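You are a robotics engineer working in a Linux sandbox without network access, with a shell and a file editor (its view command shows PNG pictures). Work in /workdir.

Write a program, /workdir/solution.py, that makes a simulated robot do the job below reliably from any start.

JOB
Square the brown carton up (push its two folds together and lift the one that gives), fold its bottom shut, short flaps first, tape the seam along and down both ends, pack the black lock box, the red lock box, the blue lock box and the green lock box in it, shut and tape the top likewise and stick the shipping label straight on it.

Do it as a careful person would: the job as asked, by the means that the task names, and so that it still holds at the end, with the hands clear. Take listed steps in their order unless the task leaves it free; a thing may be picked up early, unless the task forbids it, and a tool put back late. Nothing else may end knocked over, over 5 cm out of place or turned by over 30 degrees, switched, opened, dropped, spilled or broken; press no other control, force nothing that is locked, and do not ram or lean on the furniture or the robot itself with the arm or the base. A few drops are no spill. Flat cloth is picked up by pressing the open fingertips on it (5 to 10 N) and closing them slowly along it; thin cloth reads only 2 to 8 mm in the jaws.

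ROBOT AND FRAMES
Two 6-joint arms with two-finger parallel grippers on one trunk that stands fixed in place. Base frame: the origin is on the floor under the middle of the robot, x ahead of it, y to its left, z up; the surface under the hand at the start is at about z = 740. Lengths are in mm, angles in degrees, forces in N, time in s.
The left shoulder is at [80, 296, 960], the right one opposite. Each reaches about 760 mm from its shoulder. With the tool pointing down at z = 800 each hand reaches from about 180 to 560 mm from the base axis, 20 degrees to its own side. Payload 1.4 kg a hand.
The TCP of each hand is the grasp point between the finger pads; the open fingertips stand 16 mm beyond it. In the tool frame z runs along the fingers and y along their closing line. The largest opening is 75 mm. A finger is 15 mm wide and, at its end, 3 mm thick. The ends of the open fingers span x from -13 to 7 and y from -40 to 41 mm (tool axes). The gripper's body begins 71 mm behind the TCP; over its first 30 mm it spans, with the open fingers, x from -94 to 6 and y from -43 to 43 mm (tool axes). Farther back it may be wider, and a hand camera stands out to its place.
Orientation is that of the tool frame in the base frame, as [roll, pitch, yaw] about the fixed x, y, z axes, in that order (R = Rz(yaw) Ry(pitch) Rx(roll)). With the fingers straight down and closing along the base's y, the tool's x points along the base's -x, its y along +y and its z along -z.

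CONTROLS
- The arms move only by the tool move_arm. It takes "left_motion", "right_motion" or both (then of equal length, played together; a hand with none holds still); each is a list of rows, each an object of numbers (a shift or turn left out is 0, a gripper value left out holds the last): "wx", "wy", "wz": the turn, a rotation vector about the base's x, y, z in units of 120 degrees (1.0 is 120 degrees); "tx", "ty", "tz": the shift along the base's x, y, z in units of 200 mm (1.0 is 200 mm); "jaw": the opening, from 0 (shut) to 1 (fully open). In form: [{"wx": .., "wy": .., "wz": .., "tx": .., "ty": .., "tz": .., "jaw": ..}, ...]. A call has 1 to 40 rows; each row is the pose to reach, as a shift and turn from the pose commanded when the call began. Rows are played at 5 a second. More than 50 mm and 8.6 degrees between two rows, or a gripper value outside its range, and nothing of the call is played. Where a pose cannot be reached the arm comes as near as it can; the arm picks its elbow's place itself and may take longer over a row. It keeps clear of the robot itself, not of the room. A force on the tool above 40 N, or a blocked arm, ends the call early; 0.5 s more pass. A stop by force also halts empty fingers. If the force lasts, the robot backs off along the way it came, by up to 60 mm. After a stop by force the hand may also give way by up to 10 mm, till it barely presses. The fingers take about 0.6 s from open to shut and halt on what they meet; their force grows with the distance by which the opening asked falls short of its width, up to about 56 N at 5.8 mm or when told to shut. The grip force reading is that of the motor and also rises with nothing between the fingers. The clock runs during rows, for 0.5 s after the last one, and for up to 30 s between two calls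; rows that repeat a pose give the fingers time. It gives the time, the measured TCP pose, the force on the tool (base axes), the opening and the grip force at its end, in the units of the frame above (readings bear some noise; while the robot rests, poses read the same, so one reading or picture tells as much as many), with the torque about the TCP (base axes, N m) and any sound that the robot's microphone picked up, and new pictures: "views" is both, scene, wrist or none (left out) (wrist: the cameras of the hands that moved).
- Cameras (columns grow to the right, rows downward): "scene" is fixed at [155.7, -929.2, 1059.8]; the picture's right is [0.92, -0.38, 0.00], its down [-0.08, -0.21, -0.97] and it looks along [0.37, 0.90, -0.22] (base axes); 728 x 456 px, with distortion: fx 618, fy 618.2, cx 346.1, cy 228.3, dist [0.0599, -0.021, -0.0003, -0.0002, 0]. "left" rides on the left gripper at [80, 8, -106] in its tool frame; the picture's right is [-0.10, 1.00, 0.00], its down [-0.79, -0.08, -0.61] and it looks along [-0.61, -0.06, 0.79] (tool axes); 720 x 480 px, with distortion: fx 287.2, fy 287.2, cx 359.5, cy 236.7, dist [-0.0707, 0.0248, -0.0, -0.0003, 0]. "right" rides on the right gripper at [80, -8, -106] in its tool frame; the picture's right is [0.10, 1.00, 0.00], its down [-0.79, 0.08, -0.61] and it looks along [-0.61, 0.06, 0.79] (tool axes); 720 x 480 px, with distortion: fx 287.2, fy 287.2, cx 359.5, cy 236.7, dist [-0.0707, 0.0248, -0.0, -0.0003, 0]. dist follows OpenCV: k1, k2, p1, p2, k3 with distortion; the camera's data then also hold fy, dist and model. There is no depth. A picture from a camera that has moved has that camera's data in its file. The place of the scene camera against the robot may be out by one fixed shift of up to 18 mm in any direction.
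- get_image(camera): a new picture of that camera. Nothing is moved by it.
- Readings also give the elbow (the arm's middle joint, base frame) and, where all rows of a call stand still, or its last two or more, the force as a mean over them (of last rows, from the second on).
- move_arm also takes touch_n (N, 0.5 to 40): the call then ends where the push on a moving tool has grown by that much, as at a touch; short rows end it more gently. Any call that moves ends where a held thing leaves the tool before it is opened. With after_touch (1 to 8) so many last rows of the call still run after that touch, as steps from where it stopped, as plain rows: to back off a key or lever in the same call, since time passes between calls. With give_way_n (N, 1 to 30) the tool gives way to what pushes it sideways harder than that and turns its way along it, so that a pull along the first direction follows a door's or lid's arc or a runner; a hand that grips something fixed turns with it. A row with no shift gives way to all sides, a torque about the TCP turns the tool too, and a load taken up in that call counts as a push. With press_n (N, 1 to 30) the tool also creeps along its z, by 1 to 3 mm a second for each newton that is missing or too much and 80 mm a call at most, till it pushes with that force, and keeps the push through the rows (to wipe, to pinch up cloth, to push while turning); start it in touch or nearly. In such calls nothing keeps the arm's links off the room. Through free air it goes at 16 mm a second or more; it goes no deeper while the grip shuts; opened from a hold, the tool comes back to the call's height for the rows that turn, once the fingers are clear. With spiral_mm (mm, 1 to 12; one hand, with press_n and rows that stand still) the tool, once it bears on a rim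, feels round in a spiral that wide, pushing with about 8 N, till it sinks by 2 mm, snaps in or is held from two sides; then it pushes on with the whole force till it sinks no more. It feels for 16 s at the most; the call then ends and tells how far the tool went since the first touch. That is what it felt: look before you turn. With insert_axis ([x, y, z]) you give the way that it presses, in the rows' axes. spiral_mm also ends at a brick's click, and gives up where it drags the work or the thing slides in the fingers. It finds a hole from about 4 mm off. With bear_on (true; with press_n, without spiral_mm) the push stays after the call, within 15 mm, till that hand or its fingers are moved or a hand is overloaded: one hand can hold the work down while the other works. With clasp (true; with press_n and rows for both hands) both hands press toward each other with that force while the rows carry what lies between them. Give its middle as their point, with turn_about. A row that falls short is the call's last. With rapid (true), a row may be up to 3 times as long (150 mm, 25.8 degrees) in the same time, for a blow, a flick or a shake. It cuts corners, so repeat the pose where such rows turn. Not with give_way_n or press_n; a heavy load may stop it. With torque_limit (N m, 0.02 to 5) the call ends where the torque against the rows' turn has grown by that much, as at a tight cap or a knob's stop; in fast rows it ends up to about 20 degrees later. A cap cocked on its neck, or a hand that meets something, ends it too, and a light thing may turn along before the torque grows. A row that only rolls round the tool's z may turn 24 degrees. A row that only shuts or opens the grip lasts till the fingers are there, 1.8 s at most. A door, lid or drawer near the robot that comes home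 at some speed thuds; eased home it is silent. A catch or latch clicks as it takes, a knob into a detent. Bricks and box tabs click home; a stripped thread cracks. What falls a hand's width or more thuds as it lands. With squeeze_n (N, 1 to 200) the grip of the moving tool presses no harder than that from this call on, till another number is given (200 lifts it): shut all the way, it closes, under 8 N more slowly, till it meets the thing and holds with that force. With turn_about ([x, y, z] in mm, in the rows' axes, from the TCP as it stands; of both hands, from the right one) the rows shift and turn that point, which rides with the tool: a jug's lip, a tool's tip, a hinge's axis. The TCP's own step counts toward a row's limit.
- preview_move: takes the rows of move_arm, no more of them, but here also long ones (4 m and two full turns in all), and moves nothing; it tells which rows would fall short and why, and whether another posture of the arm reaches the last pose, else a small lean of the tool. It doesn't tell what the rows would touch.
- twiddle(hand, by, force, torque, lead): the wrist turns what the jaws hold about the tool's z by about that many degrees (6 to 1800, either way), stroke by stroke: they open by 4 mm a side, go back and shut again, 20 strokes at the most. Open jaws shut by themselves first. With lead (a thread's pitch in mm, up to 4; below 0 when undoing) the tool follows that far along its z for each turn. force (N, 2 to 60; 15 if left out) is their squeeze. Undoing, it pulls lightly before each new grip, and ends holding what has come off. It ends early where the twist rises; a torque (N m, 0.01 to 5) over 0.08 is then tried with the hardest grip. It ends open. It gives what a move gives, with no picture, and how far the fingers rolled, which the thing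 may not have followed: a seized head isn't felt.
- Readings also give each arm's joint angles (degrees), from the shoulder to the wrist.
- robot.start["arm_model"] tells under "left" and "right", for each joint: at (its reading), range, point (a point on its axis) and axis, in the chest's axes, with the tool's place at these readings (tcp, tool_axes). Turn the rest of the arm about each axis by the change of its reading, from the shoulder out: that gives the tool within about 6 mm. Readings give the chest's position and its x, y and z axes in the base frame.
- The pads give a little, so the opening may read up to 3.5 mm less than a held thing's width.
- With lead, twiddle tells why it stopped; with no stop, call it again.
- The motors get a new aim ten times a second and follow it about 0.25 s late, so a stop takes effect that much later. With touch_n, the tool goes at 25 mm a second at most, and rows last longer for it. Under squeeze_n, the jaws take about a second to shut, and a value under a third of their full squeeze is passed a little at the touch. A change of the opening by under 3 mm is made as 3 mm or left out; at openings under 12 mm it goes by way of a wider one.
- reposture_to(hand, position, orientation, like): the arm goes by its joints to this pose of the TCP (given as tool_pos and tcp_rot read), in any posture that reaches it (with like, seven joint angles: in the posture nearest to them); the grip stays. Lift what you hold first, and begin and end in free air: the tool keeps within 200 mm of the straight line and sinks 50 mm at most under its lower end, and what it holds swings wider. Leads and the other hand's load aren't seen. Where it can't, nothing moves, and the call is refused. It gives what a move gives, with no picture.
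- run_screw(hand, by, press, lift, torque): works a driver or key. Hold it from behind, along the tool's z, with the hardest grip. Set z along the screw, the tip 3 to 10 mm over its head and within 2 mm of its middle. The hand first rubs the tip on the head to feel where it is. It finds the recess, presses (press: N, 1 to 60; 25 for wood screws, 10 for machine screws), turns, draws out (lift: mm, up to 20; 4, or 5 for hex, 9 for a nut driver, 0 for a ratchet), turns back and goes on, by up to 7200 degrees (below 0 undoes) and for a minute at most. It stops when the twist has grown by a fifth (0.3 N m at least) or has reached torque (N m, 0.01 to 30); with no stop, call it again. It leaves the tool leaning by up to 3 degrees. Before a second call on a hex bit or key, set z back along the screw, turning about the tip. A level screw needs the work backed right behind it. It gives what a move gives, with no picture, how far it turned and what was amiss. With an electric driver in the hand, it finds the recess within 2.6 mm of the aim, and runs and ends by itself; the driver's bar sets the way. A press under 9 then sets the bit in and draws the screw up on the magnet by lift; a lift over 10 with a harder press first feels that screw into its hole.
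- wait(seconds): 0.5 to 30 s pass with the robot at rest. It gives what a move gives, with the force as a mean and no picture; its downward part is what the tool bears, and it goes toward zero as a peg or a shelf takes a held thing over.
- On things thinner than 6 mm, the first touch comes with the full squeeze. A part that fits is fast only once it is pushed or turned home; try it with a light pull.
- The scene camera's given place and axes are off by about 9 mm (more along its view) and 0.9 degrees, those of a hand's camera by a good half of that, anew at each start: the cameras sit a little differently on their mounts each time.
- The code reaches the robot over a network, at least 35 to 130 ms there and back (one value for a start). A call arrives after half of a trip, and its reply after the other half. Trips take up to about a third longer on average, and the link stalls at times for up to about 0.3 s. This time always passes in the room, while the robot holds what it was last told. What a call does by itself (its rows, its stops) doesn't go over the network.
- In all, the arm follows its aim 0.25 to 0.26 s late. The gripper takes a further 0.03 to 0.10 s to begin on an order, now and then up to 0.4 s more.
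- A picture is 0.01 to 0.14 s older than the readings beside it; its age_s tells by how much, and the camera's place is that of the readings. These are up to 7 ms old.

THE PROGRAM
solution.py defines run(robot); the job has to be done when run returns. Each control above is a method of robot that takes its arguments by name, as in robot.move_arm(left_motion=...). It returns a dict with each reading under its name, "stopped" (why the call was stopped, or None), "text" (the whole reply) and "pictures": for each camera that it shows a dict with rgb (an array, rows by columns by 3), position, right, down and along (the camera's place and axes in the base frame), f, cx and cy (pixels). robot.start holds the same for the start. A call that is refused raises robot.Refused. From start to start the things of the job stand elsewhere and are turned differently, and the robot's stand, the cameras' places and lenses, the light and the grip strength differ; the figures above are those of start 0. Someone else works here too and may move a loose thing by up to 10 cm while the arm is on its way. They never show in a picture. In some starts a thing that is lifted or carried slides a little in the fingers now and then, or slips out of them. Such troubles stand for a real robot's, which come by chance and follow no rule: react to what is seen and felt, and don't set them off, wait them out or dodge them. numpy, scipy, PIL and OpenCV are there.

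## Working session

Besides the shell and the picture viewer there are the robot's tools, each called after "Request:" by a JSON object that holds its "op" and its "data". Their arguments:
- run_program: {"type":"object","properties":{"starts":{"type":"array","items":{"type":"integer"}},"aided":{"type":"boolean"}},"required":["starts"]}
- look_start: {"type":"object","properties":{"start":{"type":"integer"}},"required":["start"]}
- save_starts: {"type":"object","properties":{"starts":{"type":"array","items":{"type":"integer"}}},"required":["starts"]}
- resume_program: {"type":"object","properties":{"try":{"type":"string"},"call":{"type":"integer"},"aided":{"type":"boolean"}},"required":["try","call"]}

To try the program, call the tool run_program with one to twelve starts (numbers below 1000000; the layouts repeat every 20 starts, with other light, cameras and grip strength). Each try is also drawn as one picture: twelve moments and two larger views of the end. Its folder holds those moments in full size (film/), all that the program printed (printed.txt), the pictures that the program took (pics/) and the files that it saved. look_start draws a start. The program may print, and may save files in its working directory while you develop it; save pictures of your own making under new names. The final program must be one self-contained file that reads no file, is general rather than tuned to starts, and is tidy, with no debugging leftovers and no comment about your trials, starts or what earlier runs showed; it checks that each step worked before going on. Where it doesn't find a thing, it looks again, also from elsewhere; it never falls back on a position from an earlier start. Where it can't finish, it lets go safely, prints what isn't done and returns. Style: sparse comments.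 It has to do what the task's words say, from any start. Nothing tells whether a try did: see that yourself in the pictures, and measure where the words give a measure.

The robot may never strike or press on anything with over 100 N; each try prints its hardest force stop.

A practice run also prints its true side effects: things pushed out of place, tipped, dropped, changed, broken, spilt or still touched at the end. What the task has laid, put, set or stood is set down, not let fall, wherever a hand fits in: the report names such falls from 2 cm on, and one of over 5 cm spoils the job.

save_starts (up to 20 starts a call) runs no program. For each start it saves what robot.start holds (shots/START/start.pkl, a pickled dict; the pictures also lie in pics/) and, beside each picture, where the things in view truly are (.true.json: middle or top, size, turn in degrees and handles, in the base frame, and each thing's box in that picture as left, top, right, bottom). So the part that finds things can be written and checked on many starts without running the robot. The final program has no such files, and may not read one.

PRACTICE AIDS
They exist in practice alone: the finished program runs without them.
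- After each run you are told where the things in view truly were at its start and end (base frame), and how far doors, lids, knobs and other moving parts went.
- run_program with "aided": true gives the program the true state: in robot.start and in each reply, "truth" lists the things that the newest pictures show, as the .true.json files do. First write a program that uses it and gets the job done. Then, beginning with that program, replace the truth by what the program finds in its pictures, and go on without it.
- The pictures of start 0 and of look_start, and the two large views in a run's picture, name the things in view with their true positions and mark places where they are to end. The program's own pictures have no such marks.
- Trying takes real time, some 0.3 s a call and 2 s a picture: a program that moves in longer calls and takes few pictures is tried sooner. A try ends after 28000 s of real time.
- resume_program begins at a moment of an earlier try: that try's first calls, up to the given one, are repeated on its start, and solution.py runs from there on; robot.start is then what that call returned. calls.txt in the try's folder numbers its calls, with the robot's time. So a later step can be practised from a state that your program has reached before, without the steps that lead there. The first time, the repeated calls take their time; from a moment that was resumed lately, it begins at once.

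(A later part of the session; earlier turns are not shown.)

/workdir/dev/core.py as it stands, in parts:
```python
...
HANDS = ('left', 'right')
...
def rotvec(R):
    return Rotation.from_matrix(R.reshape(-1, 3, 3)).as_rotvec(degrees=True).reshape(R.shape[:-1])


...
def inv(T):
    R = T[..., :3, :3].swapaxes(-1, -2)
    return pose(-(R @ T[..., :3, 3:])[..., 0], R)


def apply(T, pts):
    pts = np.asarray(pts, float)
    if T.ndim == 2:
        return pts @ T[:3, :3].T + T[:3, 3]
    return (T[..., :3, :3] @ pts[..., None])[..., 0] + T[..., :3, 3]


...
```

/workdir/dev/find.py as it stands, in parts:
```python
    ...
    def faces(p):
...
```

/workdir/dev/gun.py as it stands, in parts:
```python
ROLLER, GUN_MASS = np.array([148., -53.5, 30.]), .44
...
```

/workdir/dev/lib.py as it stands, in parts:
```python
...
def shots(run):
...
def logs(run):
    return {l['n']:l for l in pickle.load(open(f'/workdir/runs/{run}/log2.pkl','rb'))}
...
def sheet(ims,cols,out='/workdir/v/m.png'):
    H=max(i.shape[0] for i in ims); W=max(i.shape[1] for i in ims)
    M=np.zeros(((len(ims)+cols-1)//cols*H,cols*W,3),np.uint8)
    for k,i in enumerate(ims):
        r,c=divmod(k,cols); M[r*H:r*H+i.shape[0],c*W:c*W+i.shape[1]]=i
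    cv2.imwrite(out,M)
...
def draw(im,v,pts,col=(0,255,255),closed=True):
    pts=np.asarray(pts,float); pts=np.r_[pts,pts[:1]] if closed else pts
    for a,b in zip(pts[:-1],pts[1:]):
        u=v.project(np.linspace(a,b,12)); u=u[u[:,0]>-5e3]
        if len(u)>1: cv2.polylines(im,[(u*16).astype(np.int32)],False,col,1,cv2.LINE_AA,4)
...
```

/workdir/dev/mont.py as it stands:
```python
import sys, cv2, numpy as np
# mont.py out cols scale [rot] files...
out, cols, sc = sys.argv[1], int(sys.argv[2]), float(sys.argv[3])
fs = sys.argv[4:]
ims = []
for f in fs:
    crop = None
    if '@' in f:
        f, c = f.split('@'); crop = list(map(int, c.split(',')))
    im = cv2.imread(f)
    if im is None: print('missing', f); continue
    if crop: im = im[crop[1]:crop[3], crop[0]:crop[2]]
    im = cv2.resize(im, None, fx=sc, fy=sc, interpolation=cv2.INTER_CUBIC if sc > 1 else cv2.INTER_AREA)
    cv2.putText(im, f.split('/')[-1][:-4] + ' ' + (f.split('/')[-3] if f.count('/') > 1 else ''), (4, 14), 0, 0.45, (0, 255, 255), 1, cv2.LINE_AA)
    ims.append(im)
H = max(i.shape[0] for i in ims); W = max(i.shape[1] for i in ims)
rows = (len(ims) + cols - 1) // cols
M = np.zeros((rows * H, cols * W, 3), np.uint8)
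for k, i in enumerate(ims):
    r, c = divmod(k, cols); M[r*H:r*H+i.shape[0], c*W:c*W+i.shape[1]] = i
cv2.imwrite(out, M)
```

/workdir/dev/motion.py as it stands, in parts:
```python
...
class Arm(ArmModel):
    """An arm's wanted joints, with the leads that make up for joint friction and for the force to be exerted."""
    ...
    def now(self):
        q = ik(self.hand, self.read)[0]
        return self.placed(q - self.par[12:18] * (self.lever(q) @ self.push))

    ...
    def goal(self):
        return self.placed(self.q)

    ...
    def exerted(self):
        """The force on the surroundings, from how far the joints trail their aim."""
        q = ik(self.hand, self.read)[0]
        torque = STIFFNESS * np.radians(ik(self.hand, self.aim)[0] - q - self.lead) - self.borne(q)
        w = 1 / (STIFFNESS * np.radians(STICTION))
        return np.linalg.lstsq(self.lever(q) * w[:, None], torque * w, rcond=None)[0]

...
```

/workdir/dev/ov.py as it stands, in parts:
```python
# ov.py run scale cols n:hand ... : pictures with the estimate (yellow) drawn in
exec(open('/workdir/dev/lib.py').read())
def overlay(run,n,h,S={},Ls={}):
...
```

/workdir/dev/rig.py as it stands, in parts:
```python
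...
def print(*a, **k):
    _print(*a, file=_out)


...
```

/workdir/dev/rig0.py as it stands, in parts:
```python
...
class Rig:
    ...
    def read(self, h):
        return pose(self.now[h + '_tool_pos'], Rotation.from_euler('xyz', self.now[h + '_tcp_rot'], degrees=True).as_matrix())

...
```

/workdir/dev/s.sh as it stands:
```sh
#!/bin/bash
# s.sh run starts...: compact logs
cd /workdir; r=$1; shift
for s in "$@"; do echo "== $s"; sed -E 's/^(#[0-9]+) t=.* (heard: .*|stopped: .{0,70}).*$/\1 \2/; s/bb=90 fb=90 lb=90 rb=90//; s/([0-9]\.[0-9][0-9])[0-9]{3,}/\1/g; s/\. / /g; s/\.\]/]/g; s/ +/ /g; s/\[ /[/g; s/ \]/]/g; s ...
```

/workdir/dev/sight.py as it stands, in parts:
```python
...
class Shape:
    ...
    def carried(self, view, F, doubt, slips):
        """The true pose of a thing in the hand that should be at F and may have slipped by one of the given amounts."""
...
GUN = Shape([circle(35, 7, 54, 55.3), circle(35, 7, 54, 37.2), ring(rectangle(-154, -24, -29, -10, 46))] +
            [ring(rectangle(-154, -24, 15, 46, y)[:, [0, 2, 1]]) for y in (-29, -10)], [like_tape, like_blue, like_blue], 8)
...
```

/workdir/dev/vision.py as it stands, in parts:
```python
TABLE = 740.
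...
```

View /workdir/v/m.png

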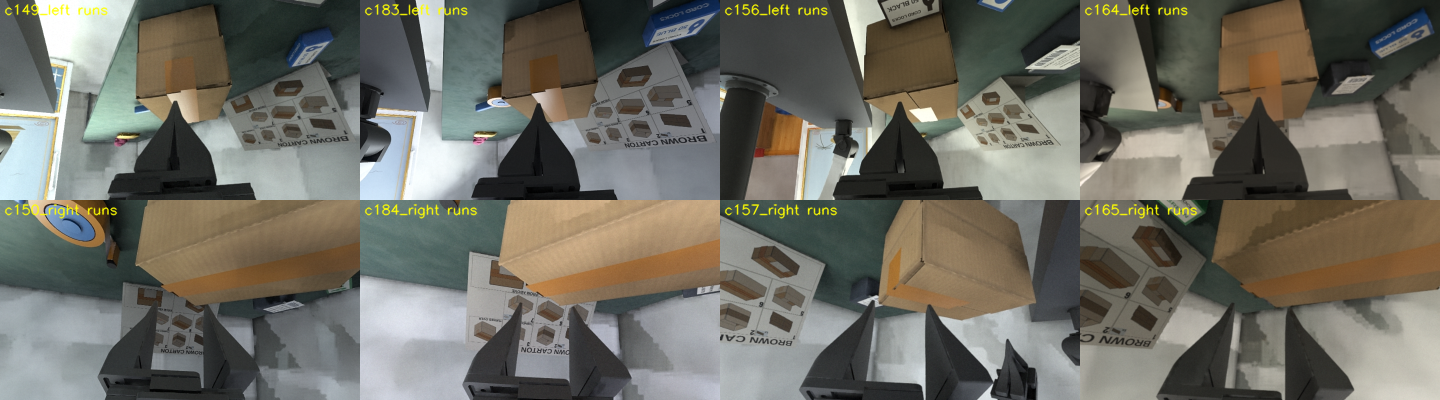

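```bash
cd /workdir; W=200 G='^ [0-9]+ [0-9]+ \[|short|found.*carton|stays|foot' T=40 dev/s.sh 066 16 | sed -E 's/861\.[0-9]//' | sed -n 4,22p;  W=200 G='^ [0-9]+ [0-9]+ \[|short' T=40 dev/s.sh 066 5 | sed -E 's/861\.[0-9]//'; cd dev; cat > chk.py <<'E'
exec(open('/workdir/dev/lib.py').read())
L=logs(sys.argv[1])
for n in range(int(sys.argv[2]),int(sys.argv[3])+1):
    l=L[n]; C=l['memo']['flat']; s=f'{n}'
    for h in HANDS:
        a=Arm(h,np.eye(4)); a.__dict__.update(l['arms'][h])
        s+=f" | {h[0]} err {(a.tip-apply(a.goal,a.point))@C[:3,:3]} at {apply(inv(C),a.tip)} F {a.exerted()@C[:3,:3]}"
    T={t['name']:t for t in l['reply'].get('truth',[])}
    print(s.replace('  ',' ').replace('  ',' '), T.get('brown carton left wall',{}).get('now'), 'brown carton' in T and apply(inv(C)@l['memo']['gauge'],T['brown carton']['centre']))
print(a.goal[:3,:3].T@C[:3,:3])
E
python3 chk.py 066_start11 45 53
```

```text
 found 76 carton [451.2 -107.2 818.2] 9.3 shear -1.7 [-1 -2 -2 -1] [(0.96, 1283)] err [-1.4 -0.8 -0.3 0]
 found 84 carton [425.1 -130.8 860.5] 40.1 shear -6.2 [-1 -4 -1 -1] [(0.81, 3015)] err [1.1 0.6 -0.6 2.3]
 stays [-1.1 -2.1 -0.7] 0.89 793
short 32.24 [40 0 180 0] [20 30 300 0.5]
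 stays [0.8 0.3 -0.3] 0.89 2072
 found 95 carton [425.1 -130.8 860.5] 40.1 shear -6.2 [-1 -4 -1 -1] [(0.89, 2072)] err [0.5 0.8 -0.7 2]
 98 20 [1 -1.9 1.6] [0 -4.5 2.6] [2.5 -2.6 -0.8] [-3 3.7 -1.5] K [412 -136.2 ] yaw 44.4 lb=28 rb=16 rw=84
 99 35 [4 -2 -0.1] [-4.1 -7 0.2] [2.7 -2.8 -2.4] [-2.8 4.1 -3.3] K [412 -136.2 ] yaw 44.4 lb=39 rb=28 rw=84
 100 50 [5.9 -2.6 -2.5] [-8.2 -9.9 -2] [3 -3 -4.2] [-3 4 -4.3] K [412 -136.2 ] yaw 44.4 fb=-4 lb=51 rb=40 rw=84
 101 70 [4.5 -2.1 -12] [-12.6 -10 -9.3] [4.1 -4.4 -7.8] [-1.5 4 -6.7] K [412.5 -136 ] yaw 44.6 bb=-4 fb=-6 lb=64 rb=57 rw=84
 102 90 [0.1 -0.6 -7.7] [-11.5 -10.2 -7.9] [2.2 -2.4 -5.7] [-1 2.5 -4.5] K [415.5 -137.9 ] yaw 45.4 bb=-5 lb=89 rb=86 rw=87
 103 105 [-0 -1.5 -1] [-9.3 -5.1 -5.7] [0.1 0.1 -3] [-0.5 1 -4.4] K [415 -132 ] yaw 43.7 lb=107 rb=107 rw=87
 104 118 [-0.5 -0.8 -0.2] [-6.5 -2.6 -4.1] [-0.5 0.8 -2.5] [0.1 -0.2 -3.3] K [415 -132 ] yaw 43.7 lb=119 rb=124 rw=87
 found 107 carton [416.8 -130 860.5] 46.1 shear -3.9 [-2 64 -4 72] [(0.84, 3021)] err [2.3 1.3 -0.6 2.8]
 stays [-2.2 -0.4 -2.3] 0.84 1817
 found 108 carton [416.8 -130 860.5] 46.1 shear -3.9 [-2 64 -4 72] [(0.84, 1817)] err [2 1.5 -0.7 2.8]
 110 foot [-0 0.8 -5] K [416.6 -132.8 ] yaw 44.5 fb=-3 lb=97 rb=95 rw=87
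 found 134 carton [422.8 -134.7 860.5] 48.6 shear 1.3 [90 90 89 90] [(0.95, 1503)] err [-3.2 -1 -0.8 -0]
 stays [-0.5 -0.9 0.2] 0.95 827
== 5
short 29.72 [40 0 180 0] [0 30 300 0.5]
 64 20 [-0.9 0.1 -0.9] [-0.2 -3.6 4] [2.7 -3.4 -1.8] [-2.8 3.6 -1.4] K [422.5 -137.3 ] yaw 42.5 lb=23 rb=17 rw=84
 65 35 [0.3 0.4 -0.3] [-4.3 -7.3 2.5] [2.3 -2.9 -2.6] [-2.9 3.8 -2] K [422.5 -136.9 ] yaw 42.4 lb=37 rb=29 rw=84
 66 50 [2 0.2 -4.5] [-8.3 -8.9 0.3] [2.7 -3.5 -4.8] [-2.8 3.6 -3.5] K [422.7 -136.7 ] yaw 42.4 bb=-3 fb=-3 lb=47 rb=43 rw=84
 67 70 [-0.7 1.4 -12.7] [-12.2 -10.2 -3.2] [4.1 -5.4 -8.1] [-2 2.7 -4.2] K [424.3 -137 ] yaw 42.5 bb=-6 fb=-5 lb=59 rb=62 rw=84
 68 90 [-8 2.9 -15.3] [-14.5 -11.6 -7.7] [3.3 -4.7 -8.4] [-1.4 2.3 -4.7] K [426.7 -138.5 ] yaw 43.2 bb=-8 fb=-3 lb=76 rb=82 rw=87
 69 105 [-3.5 -0.3 -3.1] [-13.2 -9.2 -3.6] [0.3 -0.3 -3.8] [-1.1 1.1 -3.4] K [428.6 -135.5 ] yaw 42.0 lb=105 rb=106 rw=87
 70 118 [-2.2 -0.8 -2.4] [-13.5 -7.8 -6.9] [-0 0.3 -3.3] [-0.5 0.7 -4.2] K [428.8 -134.5 ] yaw 41.9 lb=120 rb=119 rw=87
45 | l err [-1.9 0.7 -0.5] at [-137. 40.7 79.5] F [ 0.4 -0.1 -0.5] | r err [-1.2 -1.1 -0.5] at [ 13.8 -271.1 92.4] F [-0. 0.1 -0.5] 2.0 [ 1.9 -0.7  2. ]
46 | l err [-3.6 -0.4 0.2] at [-138.6 39.6 6.1] F [ 1.7 -0.1 -2.7] | r err [-1.4 -1.4 -1.3] at [ 10.3 -270.4 91.7] F [-0. 0.1 -0.1] 2.0 [-1.1  0.3  2. ]
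47 | l err [-1.9 -0.4 0.1] at [-117.9 39.6 6.1] F [ 0.9 -0. -1.2] | r err [-1.4 -1.4 -1.3] at [ 10.3 -270.4 91.7] F [-0. 0.1 -0.1] 2.0 [2.5 0.5 2. ]
48 | l err [-6.5 -3.5 -1.2] at [-120.6 36.5 1.8] F [ 2.7 0.2 -15. ] | r err [-1.5 -1.5 -1.3] at [ 10.2 -270.5 91.7] F [-0. 0.1 -0.1] 2.0 [2.5 0.5 2. ]
49 | l err [-6.4 -3.3 -1.2] at [-120.5 36.7 1.8] F [ 2.7 0.2 -15. ] | r err [-1.3 0.3 0.7] at [ 13.7 -269.7 3.7] F [ 0.4 0.2 -1.1] 2.0 [2.5 0.5 2. ]
50 | l err [-6.4 -3.3 -1.2] at [-120.5 36.7 1.8] F [ 2.7 0.2 -15. ] | r err [-3.5 1.5 1.2] at [ 11.5 -262.6 4.2] F [-0.8 3.8 -3.2] 2.0 [2.5 0.5 2. ]
51 | l err [-6.6 -3.3 -1.2] at [-120.6 36.7 1.8] F [ 2.8 0.2 -15. ] | r err [-7.9 -6.7 -3.9] at [ 7.1 -250.1 69.8] F [-0.9 4.7 -0.4] 24.4 [1.1 0.7 9. ]
52 | l err [-7.1 -3.2 -1.9] at [-121.1 36.8 1. ] F [ 2.5 0.2 -14.6] | r err [1.8 2.9 0.2] at [ 16.7 -185.7 127.8] F [-0.4 0. 0.9] 5.7 [ 5.  34.4  2. ]
53 | l err [-7.1 -3.2 -1.9] at [-121.1 36.8 1. ] F [ 2.5 0.2 -14.6] | r err [-0.2 -2.8 -3. ] at [ 14.8 -13.8 97.8] F [-0.1 0.1 -0.6] 5.7 [ 5.  34.4  2. ]
[[-1.   0.1 -0.2]
 [ 0.   0.9  0.3]
 [ 0.2  0.3 -0.9]]
```

```bash
cd /workdir/dev; cat > chk.py <<'E'
exec(open('/workdir/dev/lib.py').read())
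import glob
for run in sorted(glob.glob('/workdir/runs/06[56]_*')):
    run=run.split('/')[-1]; L=logs(run)
    ns=[n for n in L if np.allclose(L[n]['arms']['left']['push'],[0,0,-12])]
    if not ns: continue
    s=run; n0=ns[0]
    for n in (n0-2,n0-1,n0,n0+3):
        l=L[n]; C=l['memo']['flat']; a=Arm('left',np.eye(4)); a.__dict__.update(l['arms']['left'])
        T={t['name']:t for t in l['reply'].get('truth',[])}
        c=apply(inv(C)@l['memo']['gauge'],T['brown carton']['centre'])[:2] if 'brown carton' in T else None
        s+=f" | {apply(inv(C),a.tip)[[0,2]]} F{(a.exerted()@C[:3,:3])[[0,2]]} c{c}"
    print(s.replace('  ',' ').replace('[ ','['), (a.goal[:3,:3].T@C[:3,:3])[2].round(2).tolist())
E
python3 chk.py; r=../runs/066_start11; python3 mont.py ../v/m.png 2 0.9 $r/c045_left.png@0,0,720,400 $r/c052_left.png@0,0,720,400
```

```text
065_start0 | [-136.8  4.5] F[-0.9 1.3] c[-2.5 1. ] | [-115.5  6.3] F[0.4 -0.5] c[1.9 0.4] | [-114.9  5.4] F[2.7 -15.9] c[1.9 0.4] | [-115.2  5.2] F[2.6 -15.6] c[1.9 0.4] [0.47, -0.3, -0.83]
065_start5 | [-135.2  6.3] F[0.3 -0.5] c[-1.5 -0.4] | [-117.5  7.7] F[0.5 -0.2] c[-0.5 -0.6] | [-118.8  6.1] F[1.5 -13.8] c[-0.5 -0.6] | [-118.7  6. ] F[1.6 -13.9] c[-0.3 0.4] [0.47, -0.3, -0.83]
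065_start8 | [-134.5  7.4] F[0.1 -0.6] c[-1.3 3. ] | [-116.7  6.8] F[0.6 -1.2] c[0.7 2.5] | [-115.4  7.3] F[1. -14.2] c[0.9 3.5] | [-115.3  7.3] F[1. -14.1] c[0.9 3.5] [0.47, -0.3, -0.83]
066_start0 | [-138.4  6.1] F[1.9 -3. ] cNone | [-115.7  6.2] F[0.5 -0.9] cNone | [-115.9  5.1] F[2.7 -16. ] cNone | [-115.7  5.1] F[2.7 -16.1] cNone [0.47, -0.3, -0.83]
066_start11 | [-138.6  6.1] F[1.7 -2.7] c[-1.1 0.3] | [-117.9  6.1] F[0.9 -1.2] c[2.5 0.5] | [-120.6  1.8] F[2.7 -15. ] c[2.5 0.5] | [-120.6  1.8] F[2.8 -15. ] c[1.1 0.7] [0.47, -0.3, -0.83]
066_start16 | [-134.7  7.6] F[0.2 -0.4] c[-0.2 0.3] | [-117.4  6.8] F[0.4 -0.2] c[0.8 0.2] | [-116.4  6.8] F[1.5 -14.6] c[0.8 0.2] | [-116.3  6.7] F[1.5 -14.6] c[0.8 0.2] [0.47, -0.3, -0.83]
066_start19 | [-137.2  6. ] F[0.5 -0.8] cNone | [-117.2  6.5] F[0.4 -0.7] cNone | [-117.9  4.6] F[2.1 -15.8] cNone | [-117.8  4.4] F[1.9 -15.5] cNone [0.47, -0.3, -0.83]
066_start5 | [-135.8  8. ] F[1. -1.7] c[-2.2 0.3] | [-117.2  7.3] F[0.4 -0.1] c[-0.2 -0. ] | [-119.1  6.3] F[1.7 -13.8] c[-0.2 -0. ] | [-118.9  6.2] F[1.6 -13.7] c[-0. 1.] [0.47, -0.3, -0.83]
066_start8 | [-135.1  7.2] F[0.4 -0.6] c[0.6 0.1] | [-116.2  7.5] F[0.5 -0.9] c[1.6 -0.2] | [-115.6  6.7] F[1.5 -14.6] c[1.6 -0.2] | [-115.4  6.7] F[1.4 -14.6] c[1.8 0.8] [0.47, -0.3, -0.83]
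missing ../runs/066_start11/c052_left.png[ WARN:0@0.018] global loadsave.cpp:275 findDecoder imread_('../runs/066_start11/c052_left.png'): can't open/read file: check file path/integrity
```

View /workdir/v/m.png

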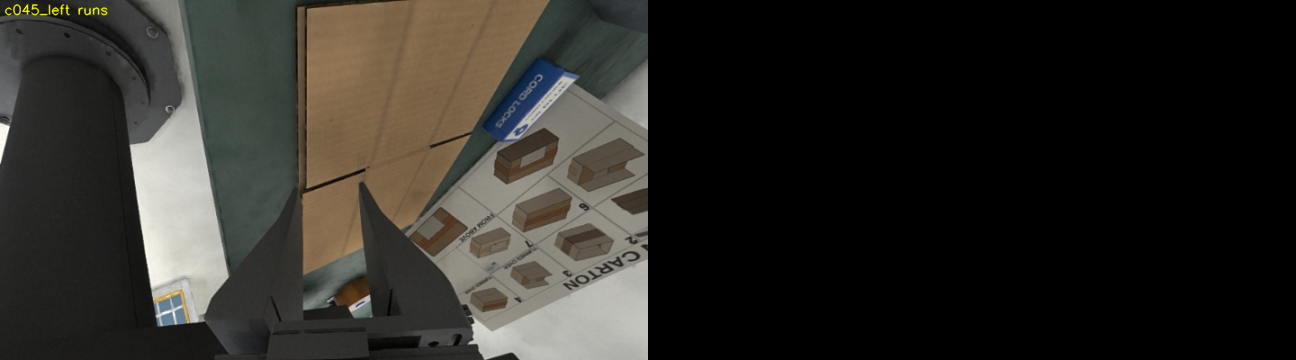

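```bash
cd /workdir/dev; cat > chk.py <<'E'
exec(open('/workdir/dev/lib.py').read())
L=logs('066_start11')
print([(n,L[n]['reply']['time'],L[n]['reply']['left_gripper_width'],L[n]['reply']['left_finger_force']) for n in range(42,50)])
E
python3 chk.py; grep -E "^ *(44|45|46)\b" ../runs/066_start11/calls.txt | cut -c1-250
```

```text
[(42, 141.8, 74.7, 0.0), (43, 142.8, 74.7, 0.0), (44, 146.9, 74.7, 0.0), (45, 150.4, 32.7, 0.1), (46, 152.5, 0.0, 0.2), (47, 153.8, 0.0, 0.0), (48, 155.2, 0.0, 1.9), (49, 157.3, 0.0, 1.8)]
44 146.9 s move_arm
45 150.4 s move_arm
46 152.5 s move_arm
```

```bash
cd /workdir; W=120 G='walls|^ 3\.|^ 2\.|stand|lay|FAIL' dev/s.sh 066 0 5 16 8 19 | sed -E 's/861\.[0-9]//; s/walls \[[^ ]+ [^ ]+ [^ ]+ ([^ ]+) .*\]/walls \1/; s/[lrfb][bt]=-?[0-9]+ ?//g'; W=170 G='found.*carton|stays' T=5 dev/s.sh 066 5 16 19
```

```text
== 0
walls -2.4 0.82 1322.65 88.5
stand left (3.7, 0, -45, 90, -20)
 3.0 K [418.8 -131.9 ] yaw 37.3 rw=86
FAILED an arm fell short of its aim
== 5
walls -1.2 0.93 1633.02 88.4
stand left (3.6, 0, -45, 90, -20)
 3.0 K [432.6 -129.6 ] yaw 35.9 rw=85
lay 57.77 [(0, 58, 60), (-45, 44, 195)] [(24.0, 580), (13.77, 181)]
stand left (7.8, 0, -45, 90, -20)
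 3.0 K [435.8 -130.4 787.4] yaw 37.7 rw=92
== 16
walls -2 0.85 1573.53 88.1
stand left (6.4, 0, -45, 90, -20)
 3.0 K [425.3 -132.7 ] yaw 38.1 rw=86
lay 65.75 [(0, 58, 45), (-45, 44, 195)] [(24.0, 579), (21.75, 181)]
stand left (7.8, 0, -45, 90, -20)
 3.0 K [427.8 -135.3 787.3] yaw 38.5 rw=92
== 8
walls -2.7 0.94 1569.67 87.9
stand left (3.7, 0, -45, 90, -20)
 3.0 K [408 -120.7 ] yaw 37.2 rw=83
lay 63.05 [(-30, 37, 225), (-45, 58, 15)] [(21.30, 279), (21.75, 217)]
stand left (4.3, 0, -45, 90, -20)
 2.8 K [412.3 -125 787.3] yaw 40.1 rw=87
== 19
walls -2.1 0.83 1019.03 88.3
stand left (7.8, 0, -45, 90, -20)
 3.1 K [408.6 -169.4 ] yaw 38.5 rw=86
lay 65.75 [(0, 58, 30), (-45, 51, 195)] [(24.0, 578), (21.75, 205)]
stand right (-0.2, 0, 0, 90, -20)
 2.9 K [410.1 -166.4 787.3] yaw 39.2 rw=92
== 5
 found 151 carton [438.1 -125.5 860.5] 45.5 shear 2.4 [89 90 88 90] [(0.71, 1023)] err [-0.7 0.5 -0.8 -0.3]
 found 158 carton [474.5 -110.5 818.2] 41.5 shear -2.4 [1 -0 -8 -1] [(0.98, 2486)] err [0.3 -1.1 -0.2 0.3]
 stays [3.2 1.4 0.1] 0.94 1156
 found 160 carton [474.5 -110.5 818.2] 41.5 shear -2.4 [1 -0 -8 -1] [(0.94, 1156)] err [0.3 -1.1 -0.2 0.4]
 found 168 carton [440.2 -132.1 789.5] 39.4 shear -3.3 [-1 -2 0 1] [(0.87, 3249)] err [2 -1 2.4 1.5]
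== 16
 found 185 carton [422.8 -131 860.5] 48.3 shear 2.1 [90 90 89 90] [(0.86, 1183)] err [-1.3 2.2 -0.8 0.1]
 found 192 carton [454.7 -108.8 818.2] 40.7 shear -2.2 [-0 3 -1 -2] [(0.96, 2285)] err [-2.5 1.1 -0.5 -0.3]
 stays [-0.6 -1 -0] 0.95 1102
 found 194 carton [454.7 -108.8 818.2] 40.7 shear -2.2 [-0 3 -1 -2] [(0.95, 1102)] err [-2.3 0.8 -0.2 -0.1]
 found 202 carton [427.3 -134.4 789.5] 39.2 shear -3.1 [-0 -0 -0 1] [(0.84, 3008)] err [0.4 -0.3 2.4 1.2]
== 19
 found 166 carton [400.8 -158.8 860.5] 40.8 shear 2.4 [89 90 88 90] [(0.81, 1264)] err [-1.2 3.1 -0.8 -0.8]
 found 173 carton [441 -140.3 818.2] 39.3 shear -2.0 [-0 1 -1 -1] [(0.95, 2200)] err [-2.1 0.4 -0.1 -0]
 stays [0.1 -1.4 0.8] 0.92 1132
 found 175 carton [441 -140.3 818.2] 39.3 shear -2.0 [-0 1 -1 -1] [(0.92, 1132)] err [-2.5 0.8 -0.5 0.1]
 found 183 carton [410.5 -165.2 789.5] 39.3 shear -2.2 [-0 -2 1 1] [(0.89, 3054)] err [0.2 -0.4 2.2 0.7]
```

```bash
cd /workdir/dev; cat > chk.py <<'E'
exec(open('/workdir/dev/lib.py').read())
ims=[]
for s in (0,5,16,8,19):
    run=f'066_start{s}'; L=logs(run); S=shots(run)
    for (n,h),v in S.items():
        l=L[n]
        if h=='r' and len(l['arms']['right']['held'])==33:
            a=Arm('right',np.eye(4)); a.__dict__.update(l['arms']['right']); F=a.now@inv(l['memo']['grip'])
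            t={t['name']:t for t in l['reply']['truth']}.get('blue tape gun'); G=l['memo']['gauge']
            seen,share,length=GUN.carried(v,F,[8,1,4,1,5,1],[[x,0,0,0,0,0] for x in (0,-7,7)])
            D=inv(F)@seen
            print(s,n,'rev' if l['memo']['grip'][0,0]>0 else 'nor',D[:3,3],rotvec(D[:3,:3]),round(share,2),round(length),t and (apply(inv(F)@G,t['centre'])-29*Z,t['tilt']),'roller',apply(D,ROLLER)-ROLLER)
            im=v.rgb[:400,:,::-1].copy()
            for f in GUN.faces(np.zeros(3))-TABLE*Z: draw(im,v,apply(seen,f))
            ims.append(cv2.resize(im,None,fx=.6,fy=.6))
sheet(ims[:6],3)
E
python3 chk.py; W=150 T=30 G='-125 -65|-98 1|125 -25' ./s.sh 066 5 16 | sed -E 's/K \[.*//'
```

```text
0 43 nor [-1.5  0.1  1.2] [-0.1  2.   0.2] 0.81 279 (array([0. , 0.4, 0.3]), 0) roller [-0.3  0.6 -4. ]
0 44 nor [-2.   0.   1.1] [-0.1  2.3  0.2] 0.78 269 (array([ 2.2, -3.7, -1.1]), 1) roller [-0.8  0.5 -4.8]
0 95 rev [ 2.5  0.8 -2.2] [-0.3 -0.5  0. ] 0.99 402 (array([ 1.3, -0. , -0.9]), 1) roller [ 2.3  1.1 -0.7]
5 52 nor [-12.8   0.1   4.1] [-0.1  2.3  0.9] 0.68 213 (array([-0.7, -9.4, -1.6]), 2) roller [-10.9   2.4  -1.7]
5 53 nor [-7.8 -0.1  3.7] [0.  2.4 0.9] 0.65 214 (array([-4.6, -7.5,  1.4]), 2) roller [-5.9  2.2 -2.5]
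5 104 rev [-1.2  0.3 -0.8] [-0.2  1.3 -0. ] 0.92 352 (array([ 0.9, -3.9, -2.2]), 1) roller [-0.6  0.3 -4. ]
5 142 rev [-1.1  0.4 -1. ] [-0.2  1.2  0.1] 0.92 360 (array([ 3.2, -1.6, -1.5]), 1) roller [-0.4  0.7 -3.8]
16 88 nor [-3.5 -0.3  3.9] [0.2 3.4 0.6] 0.77 270 (array([-0.7, -2.2, -1.4]), 0) roller [-1.4  1.3 -5.2]
16 89 nor [-3.7 -0.3  4. ] [0.2 3.4 0.6] 0.81 254 (array([-2.4, -3.7,  0.2]), 1) roller [-1.7  1.1 -5. ]
16 138 rev [1.8 0.4 0. ] [-0.2  1.6 -0.2] 0.95 427 (array([ 2.4, -3.8, -2.6]), 1) roller [ 2.5  0.1 -4. ]
16 176 rev [1.2 0.3 0.2] [-0.2  2.2  0. ] 0.95 425 (array([ 2.3, -4.3, -1.5]), 2) roller [ 2.3  0.5 -5.3]
8 62 nor [ 0.3 -0.   1. ] [0.  2.2 0.3] 0.88 176 (array([-1.5, -0.3, -1.6]), 1) roller [ 1.6  0.7 -4.7]
8 63 nor [-10.9   0.1   1.1] [-0.1  2.4  0.3] 0.97 170 (array([-3. , -1.5, -1.9]), 1) roller [-9.5  1.  -5. ]
8 112 rev [ 1.   0.7 -0.1] [-0.5  1.5  0.3] 0.91 357 (array([ 0.3, -1.5, -1.5]), 1) roller [ 2.1  1.7 -3.6]
8 149 rev [0.9 1.  0.2] [-0.8  1.7  0.6] 0.91 357 (array([ 3.6, -0.4, -0.7]), 2) roller [ 2.3  3.1 -3.4]
19 70 nor [ 4.1 -0.   0.6] [-0.1  2.4  0.2] 0.71 237 (array([-0.4, -4.7,  0.4]), 1) roller [ 5.4  0.7 -5.4]
19 71 nor [-6.7 -0.2  1.3] [0.1 2.6 0.2] 0.84 209 (array([ 0.6, -4.2,  0.3]), 1) roller [-5.3  0.4 -5.5]
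19 120 rev [2.2 0.  2. ] [-0.3  0.9  0.3] 0.95 465 (array([ 0.4, -5. ,  2.5]), 2) roller [3. 1. 0.]
19 157 rev [-0.2  0.3  2.2] [-0.4  3.1  0.3] 0.99 498 (array([ 2.4, -4.6,  1.8]), 1) roller [ 1.5  1.2 -5.5]
== 5
== 16grep: invalid option -- ' '
Usage: grep [OPTION]... PATTERNS [FILE]...
Try 'grep --help' for more information.
grep: invalid option -- ' '
Usage: grep [OPTION]... PATTERNS [FILE]...
Try 'grep --help' for more information.
```

View /workdir/v/m.png

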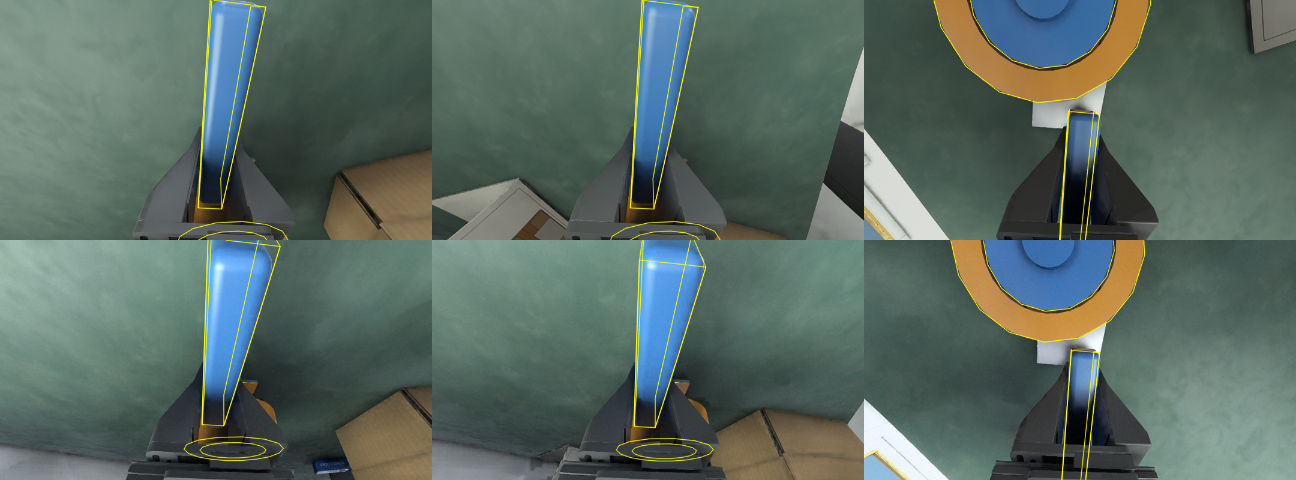

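```bash
cd /workdir; for s in 5 16; do grep -E "^ +[0-9]+ -?[0-9]+ -?[0-9]+ [0-9]+ F|^ +[0-9]+ -?[0-9]+ -?[0-9.]+ [0-9]+ F" runs/066_start$s/out.txt | sed -E 's/ +/ /g; s/\. / /g; s/K \[.*//' | sed -n '2,6p;10,12p;20,24p'; done; grep -c . runs/066_start5/out.txt; grep -A3 "gun 104" runs/066_start5/out.txt | cut -c1-200
```

```text
 107 -127 -65 0 F [ 1.1 -0.3 0 ] err [ 2.5 1 -2.7] bias [2.5 0 0 ] trim [-3.9 -2.4 4.1] 
 108 -125 -65 0 F [ 5.6 -0.3 0.1] err [-3.5 1.2 -1.4] bias [-0.5 0 0 ] trim [-3.9 -3.1 5 ] 
 109 -125 -45 0 F [ 5.4 -0.3 0.5] err [-0.9 1.3 0.4] bias [-1.3 0 0 ] trim [-3.9 -3.9 4.7] 
 110 -125 -25 0 F [ 5.4 -0.5 0.2] err [0.1 1.1 1.6] bias [-1.2 0 0 ] trim [-3.9 -4.6 3.8] 
 111 -125 -4 0 F [ 0.2 -0.7 -0.4] err [88.2 12.5 7.1] bias [-1.2 0 0 ] trim [ -3.9 -12 -0.5] 
 115 -98 13 5 F [-0.3 -0.5 -1.3] err [-0.4 6.2 -8.9] bias [-1.2 0 -8 ] trim [-6.1 -5.6 3.4] 
 116 -98 12 5 F [ 0.8 0.2 -2.6] err [-18 5.8 -13 ] bias [ -1.2 0 -10 ] trim [ 4.7 -9.1 3.4] 
 117 -75 12 7 F [ 3.1 -0.6 -1.2] err [-42 14.9 -22.3] bias [ -1.2 0 -10 ] trim [ 12 -12 3.4] 
 129 108 17 42 F [-0.1 -0 -0.2] err [ 4.6 -4.9 4.1] bias [-1.2 0 -7.1] trim [ 2 -1.9 1 ] 
 130 133 14 44 F [-0 0.3 0.1] err [ 2.8 -3 1.7] bias [-1.2 0 -7.1] trim [ 0.4 -0.1 -0.1] 
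 131 135 -8 46 F [0.2 0.3 0.5] err [ 1.2 -1.2 2.4] bias [ 0 0 -7.1] trim [-0.4 0.7 -1.5] 
 132 126 -8 47 F [-2.7 -0.8 -1.4] err [ 3.5 -3.3 1.5] bias [ 3.5 0 -7.1] trim [-0.4 2.6 -2.4] 
 133 125 -8 47 F [-6.1 1 -1.2] err [ 0.5 -4.6 5.1] bias [ 4 0 -7.1] trim [-0.4 5.4 -5.4] 
 141 -127 -65 0 F [ 1.3 -0.2 0 ] err [1.5 0.2 1.4] bias [1.5 0 0 ] trim [-0.5 -0.3 1.5] 
 142 -125 -65 0 F [5.7 0.2 0.9] err [-5.8 -0 -0.7] bias [-1.5 0 0 ] trim [-0.5 -0.3 1.9] 
 143 -125 -45 0 F [5.7 0.9 1.5] err [-2.9 -0.1 -1.3] bias [-2.5 0 0 ] trim [-0.5 -0.2 2.7] 
 144 -125 -25 0 F [5.7 1.1 1.1] err [-1.6 -1 -0.5] bias [-3.5 0 0 ] trim [-0.5 0.4 2.9] 
 145 -125 -4 0 F [ 1.3 -0.5 -1.3] err [74 5.5 12.1] bias [-3.5 0 0 ] trim [-0.5 -2.9 -4.3] 
 149 -98 13 5 F [-0.2 -0.6 -2.4] err [ 3.1 4.3 -4.3] bias [-3.5 0 -4.3] trim [-2.2 -1.9 0.1] 
 150 -98 12 5 F [-0.3 -1.6 -7.6] err [2.7 3.2 0.5] bias [-3.5 0 -3.9] trim [-3.8 -3.8 0.1] 
 151 -75 12 7 F [ 0.4 0 -6 ] err [-10.6 -3.8 0 ] bias [-3.5 0 -3.9] trim [ 2.5 -1.5 0.1] 
 163 108 17 42 F [0.4 0.5 0.9] err [ 6.9 -3.7 -1.5] bias [-3.5 0 -4.8] trim [ 2.8 -2.7 1 ] 
 164 133 14 44 F [0.4 0.7 0.8] err [ 3.3 -2 -1.4] bias [-3.5 0 -4.8] trim [ 0.9 -1.5 1.8] 
 165 135 -8 46 F [ 0.1 -0 0.9] err [ 2.7 -1.4 2.3] bias [ 0 0 -4.8] trim [-0.7 -0.7 0.4] 
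 166 126 -8 47 F [-0.9 0.4 0.8] err [-1.8 0.3 0.1] bias [-1.8 0 -4.8] trim [-0.7 -0.8 0.4] 
 167 125 -8 47 F [-6.3 -0.1 0.6] err [ 4.4 -2.1 -3.9] bias [ 0.2 0 -4.8] trim [-0.7 0.4 2.7] 
135
   gun 104 21.9 ('err', array([-3.6,  1.8,  2.3]), -0.3, 1) F [ 0.3  0.1 -0.2]
     106 -138 -65 0 F [-0.4 -0.6 -0.3] err [ 6.5  3.  -4.2] bias [0. 0. 0.] trim [-3.9 -1.8  2.5] K [ 437.6 -132.9  861.1] yaw 45.0 bb=90 bt=3 fb=90 lb=90 rb=90
     107 -127 -65 0 F [ 1.1 -0.3  0. ] err [ 2.5  1.  -2.7] bias [2.5 0.  0. ] trim [-3.9 -2.4  4.1] K [ 437.1 -132.9  861.1] yaw 45.0 bb=90 bt=3 fb=90 lb=90 rb=90
     108 -125 -65 0 F [ 5.6 -0.3  0.1] err [-3.5  1.2 -1.4] bias [-0.5  0.   0. ] trim [-3.9 -3.1  5. ] K [ 437.1 -132.9  861.1] yaw 45.0 bb=90 bt=3 fb=90 lb=90 rb=90
```

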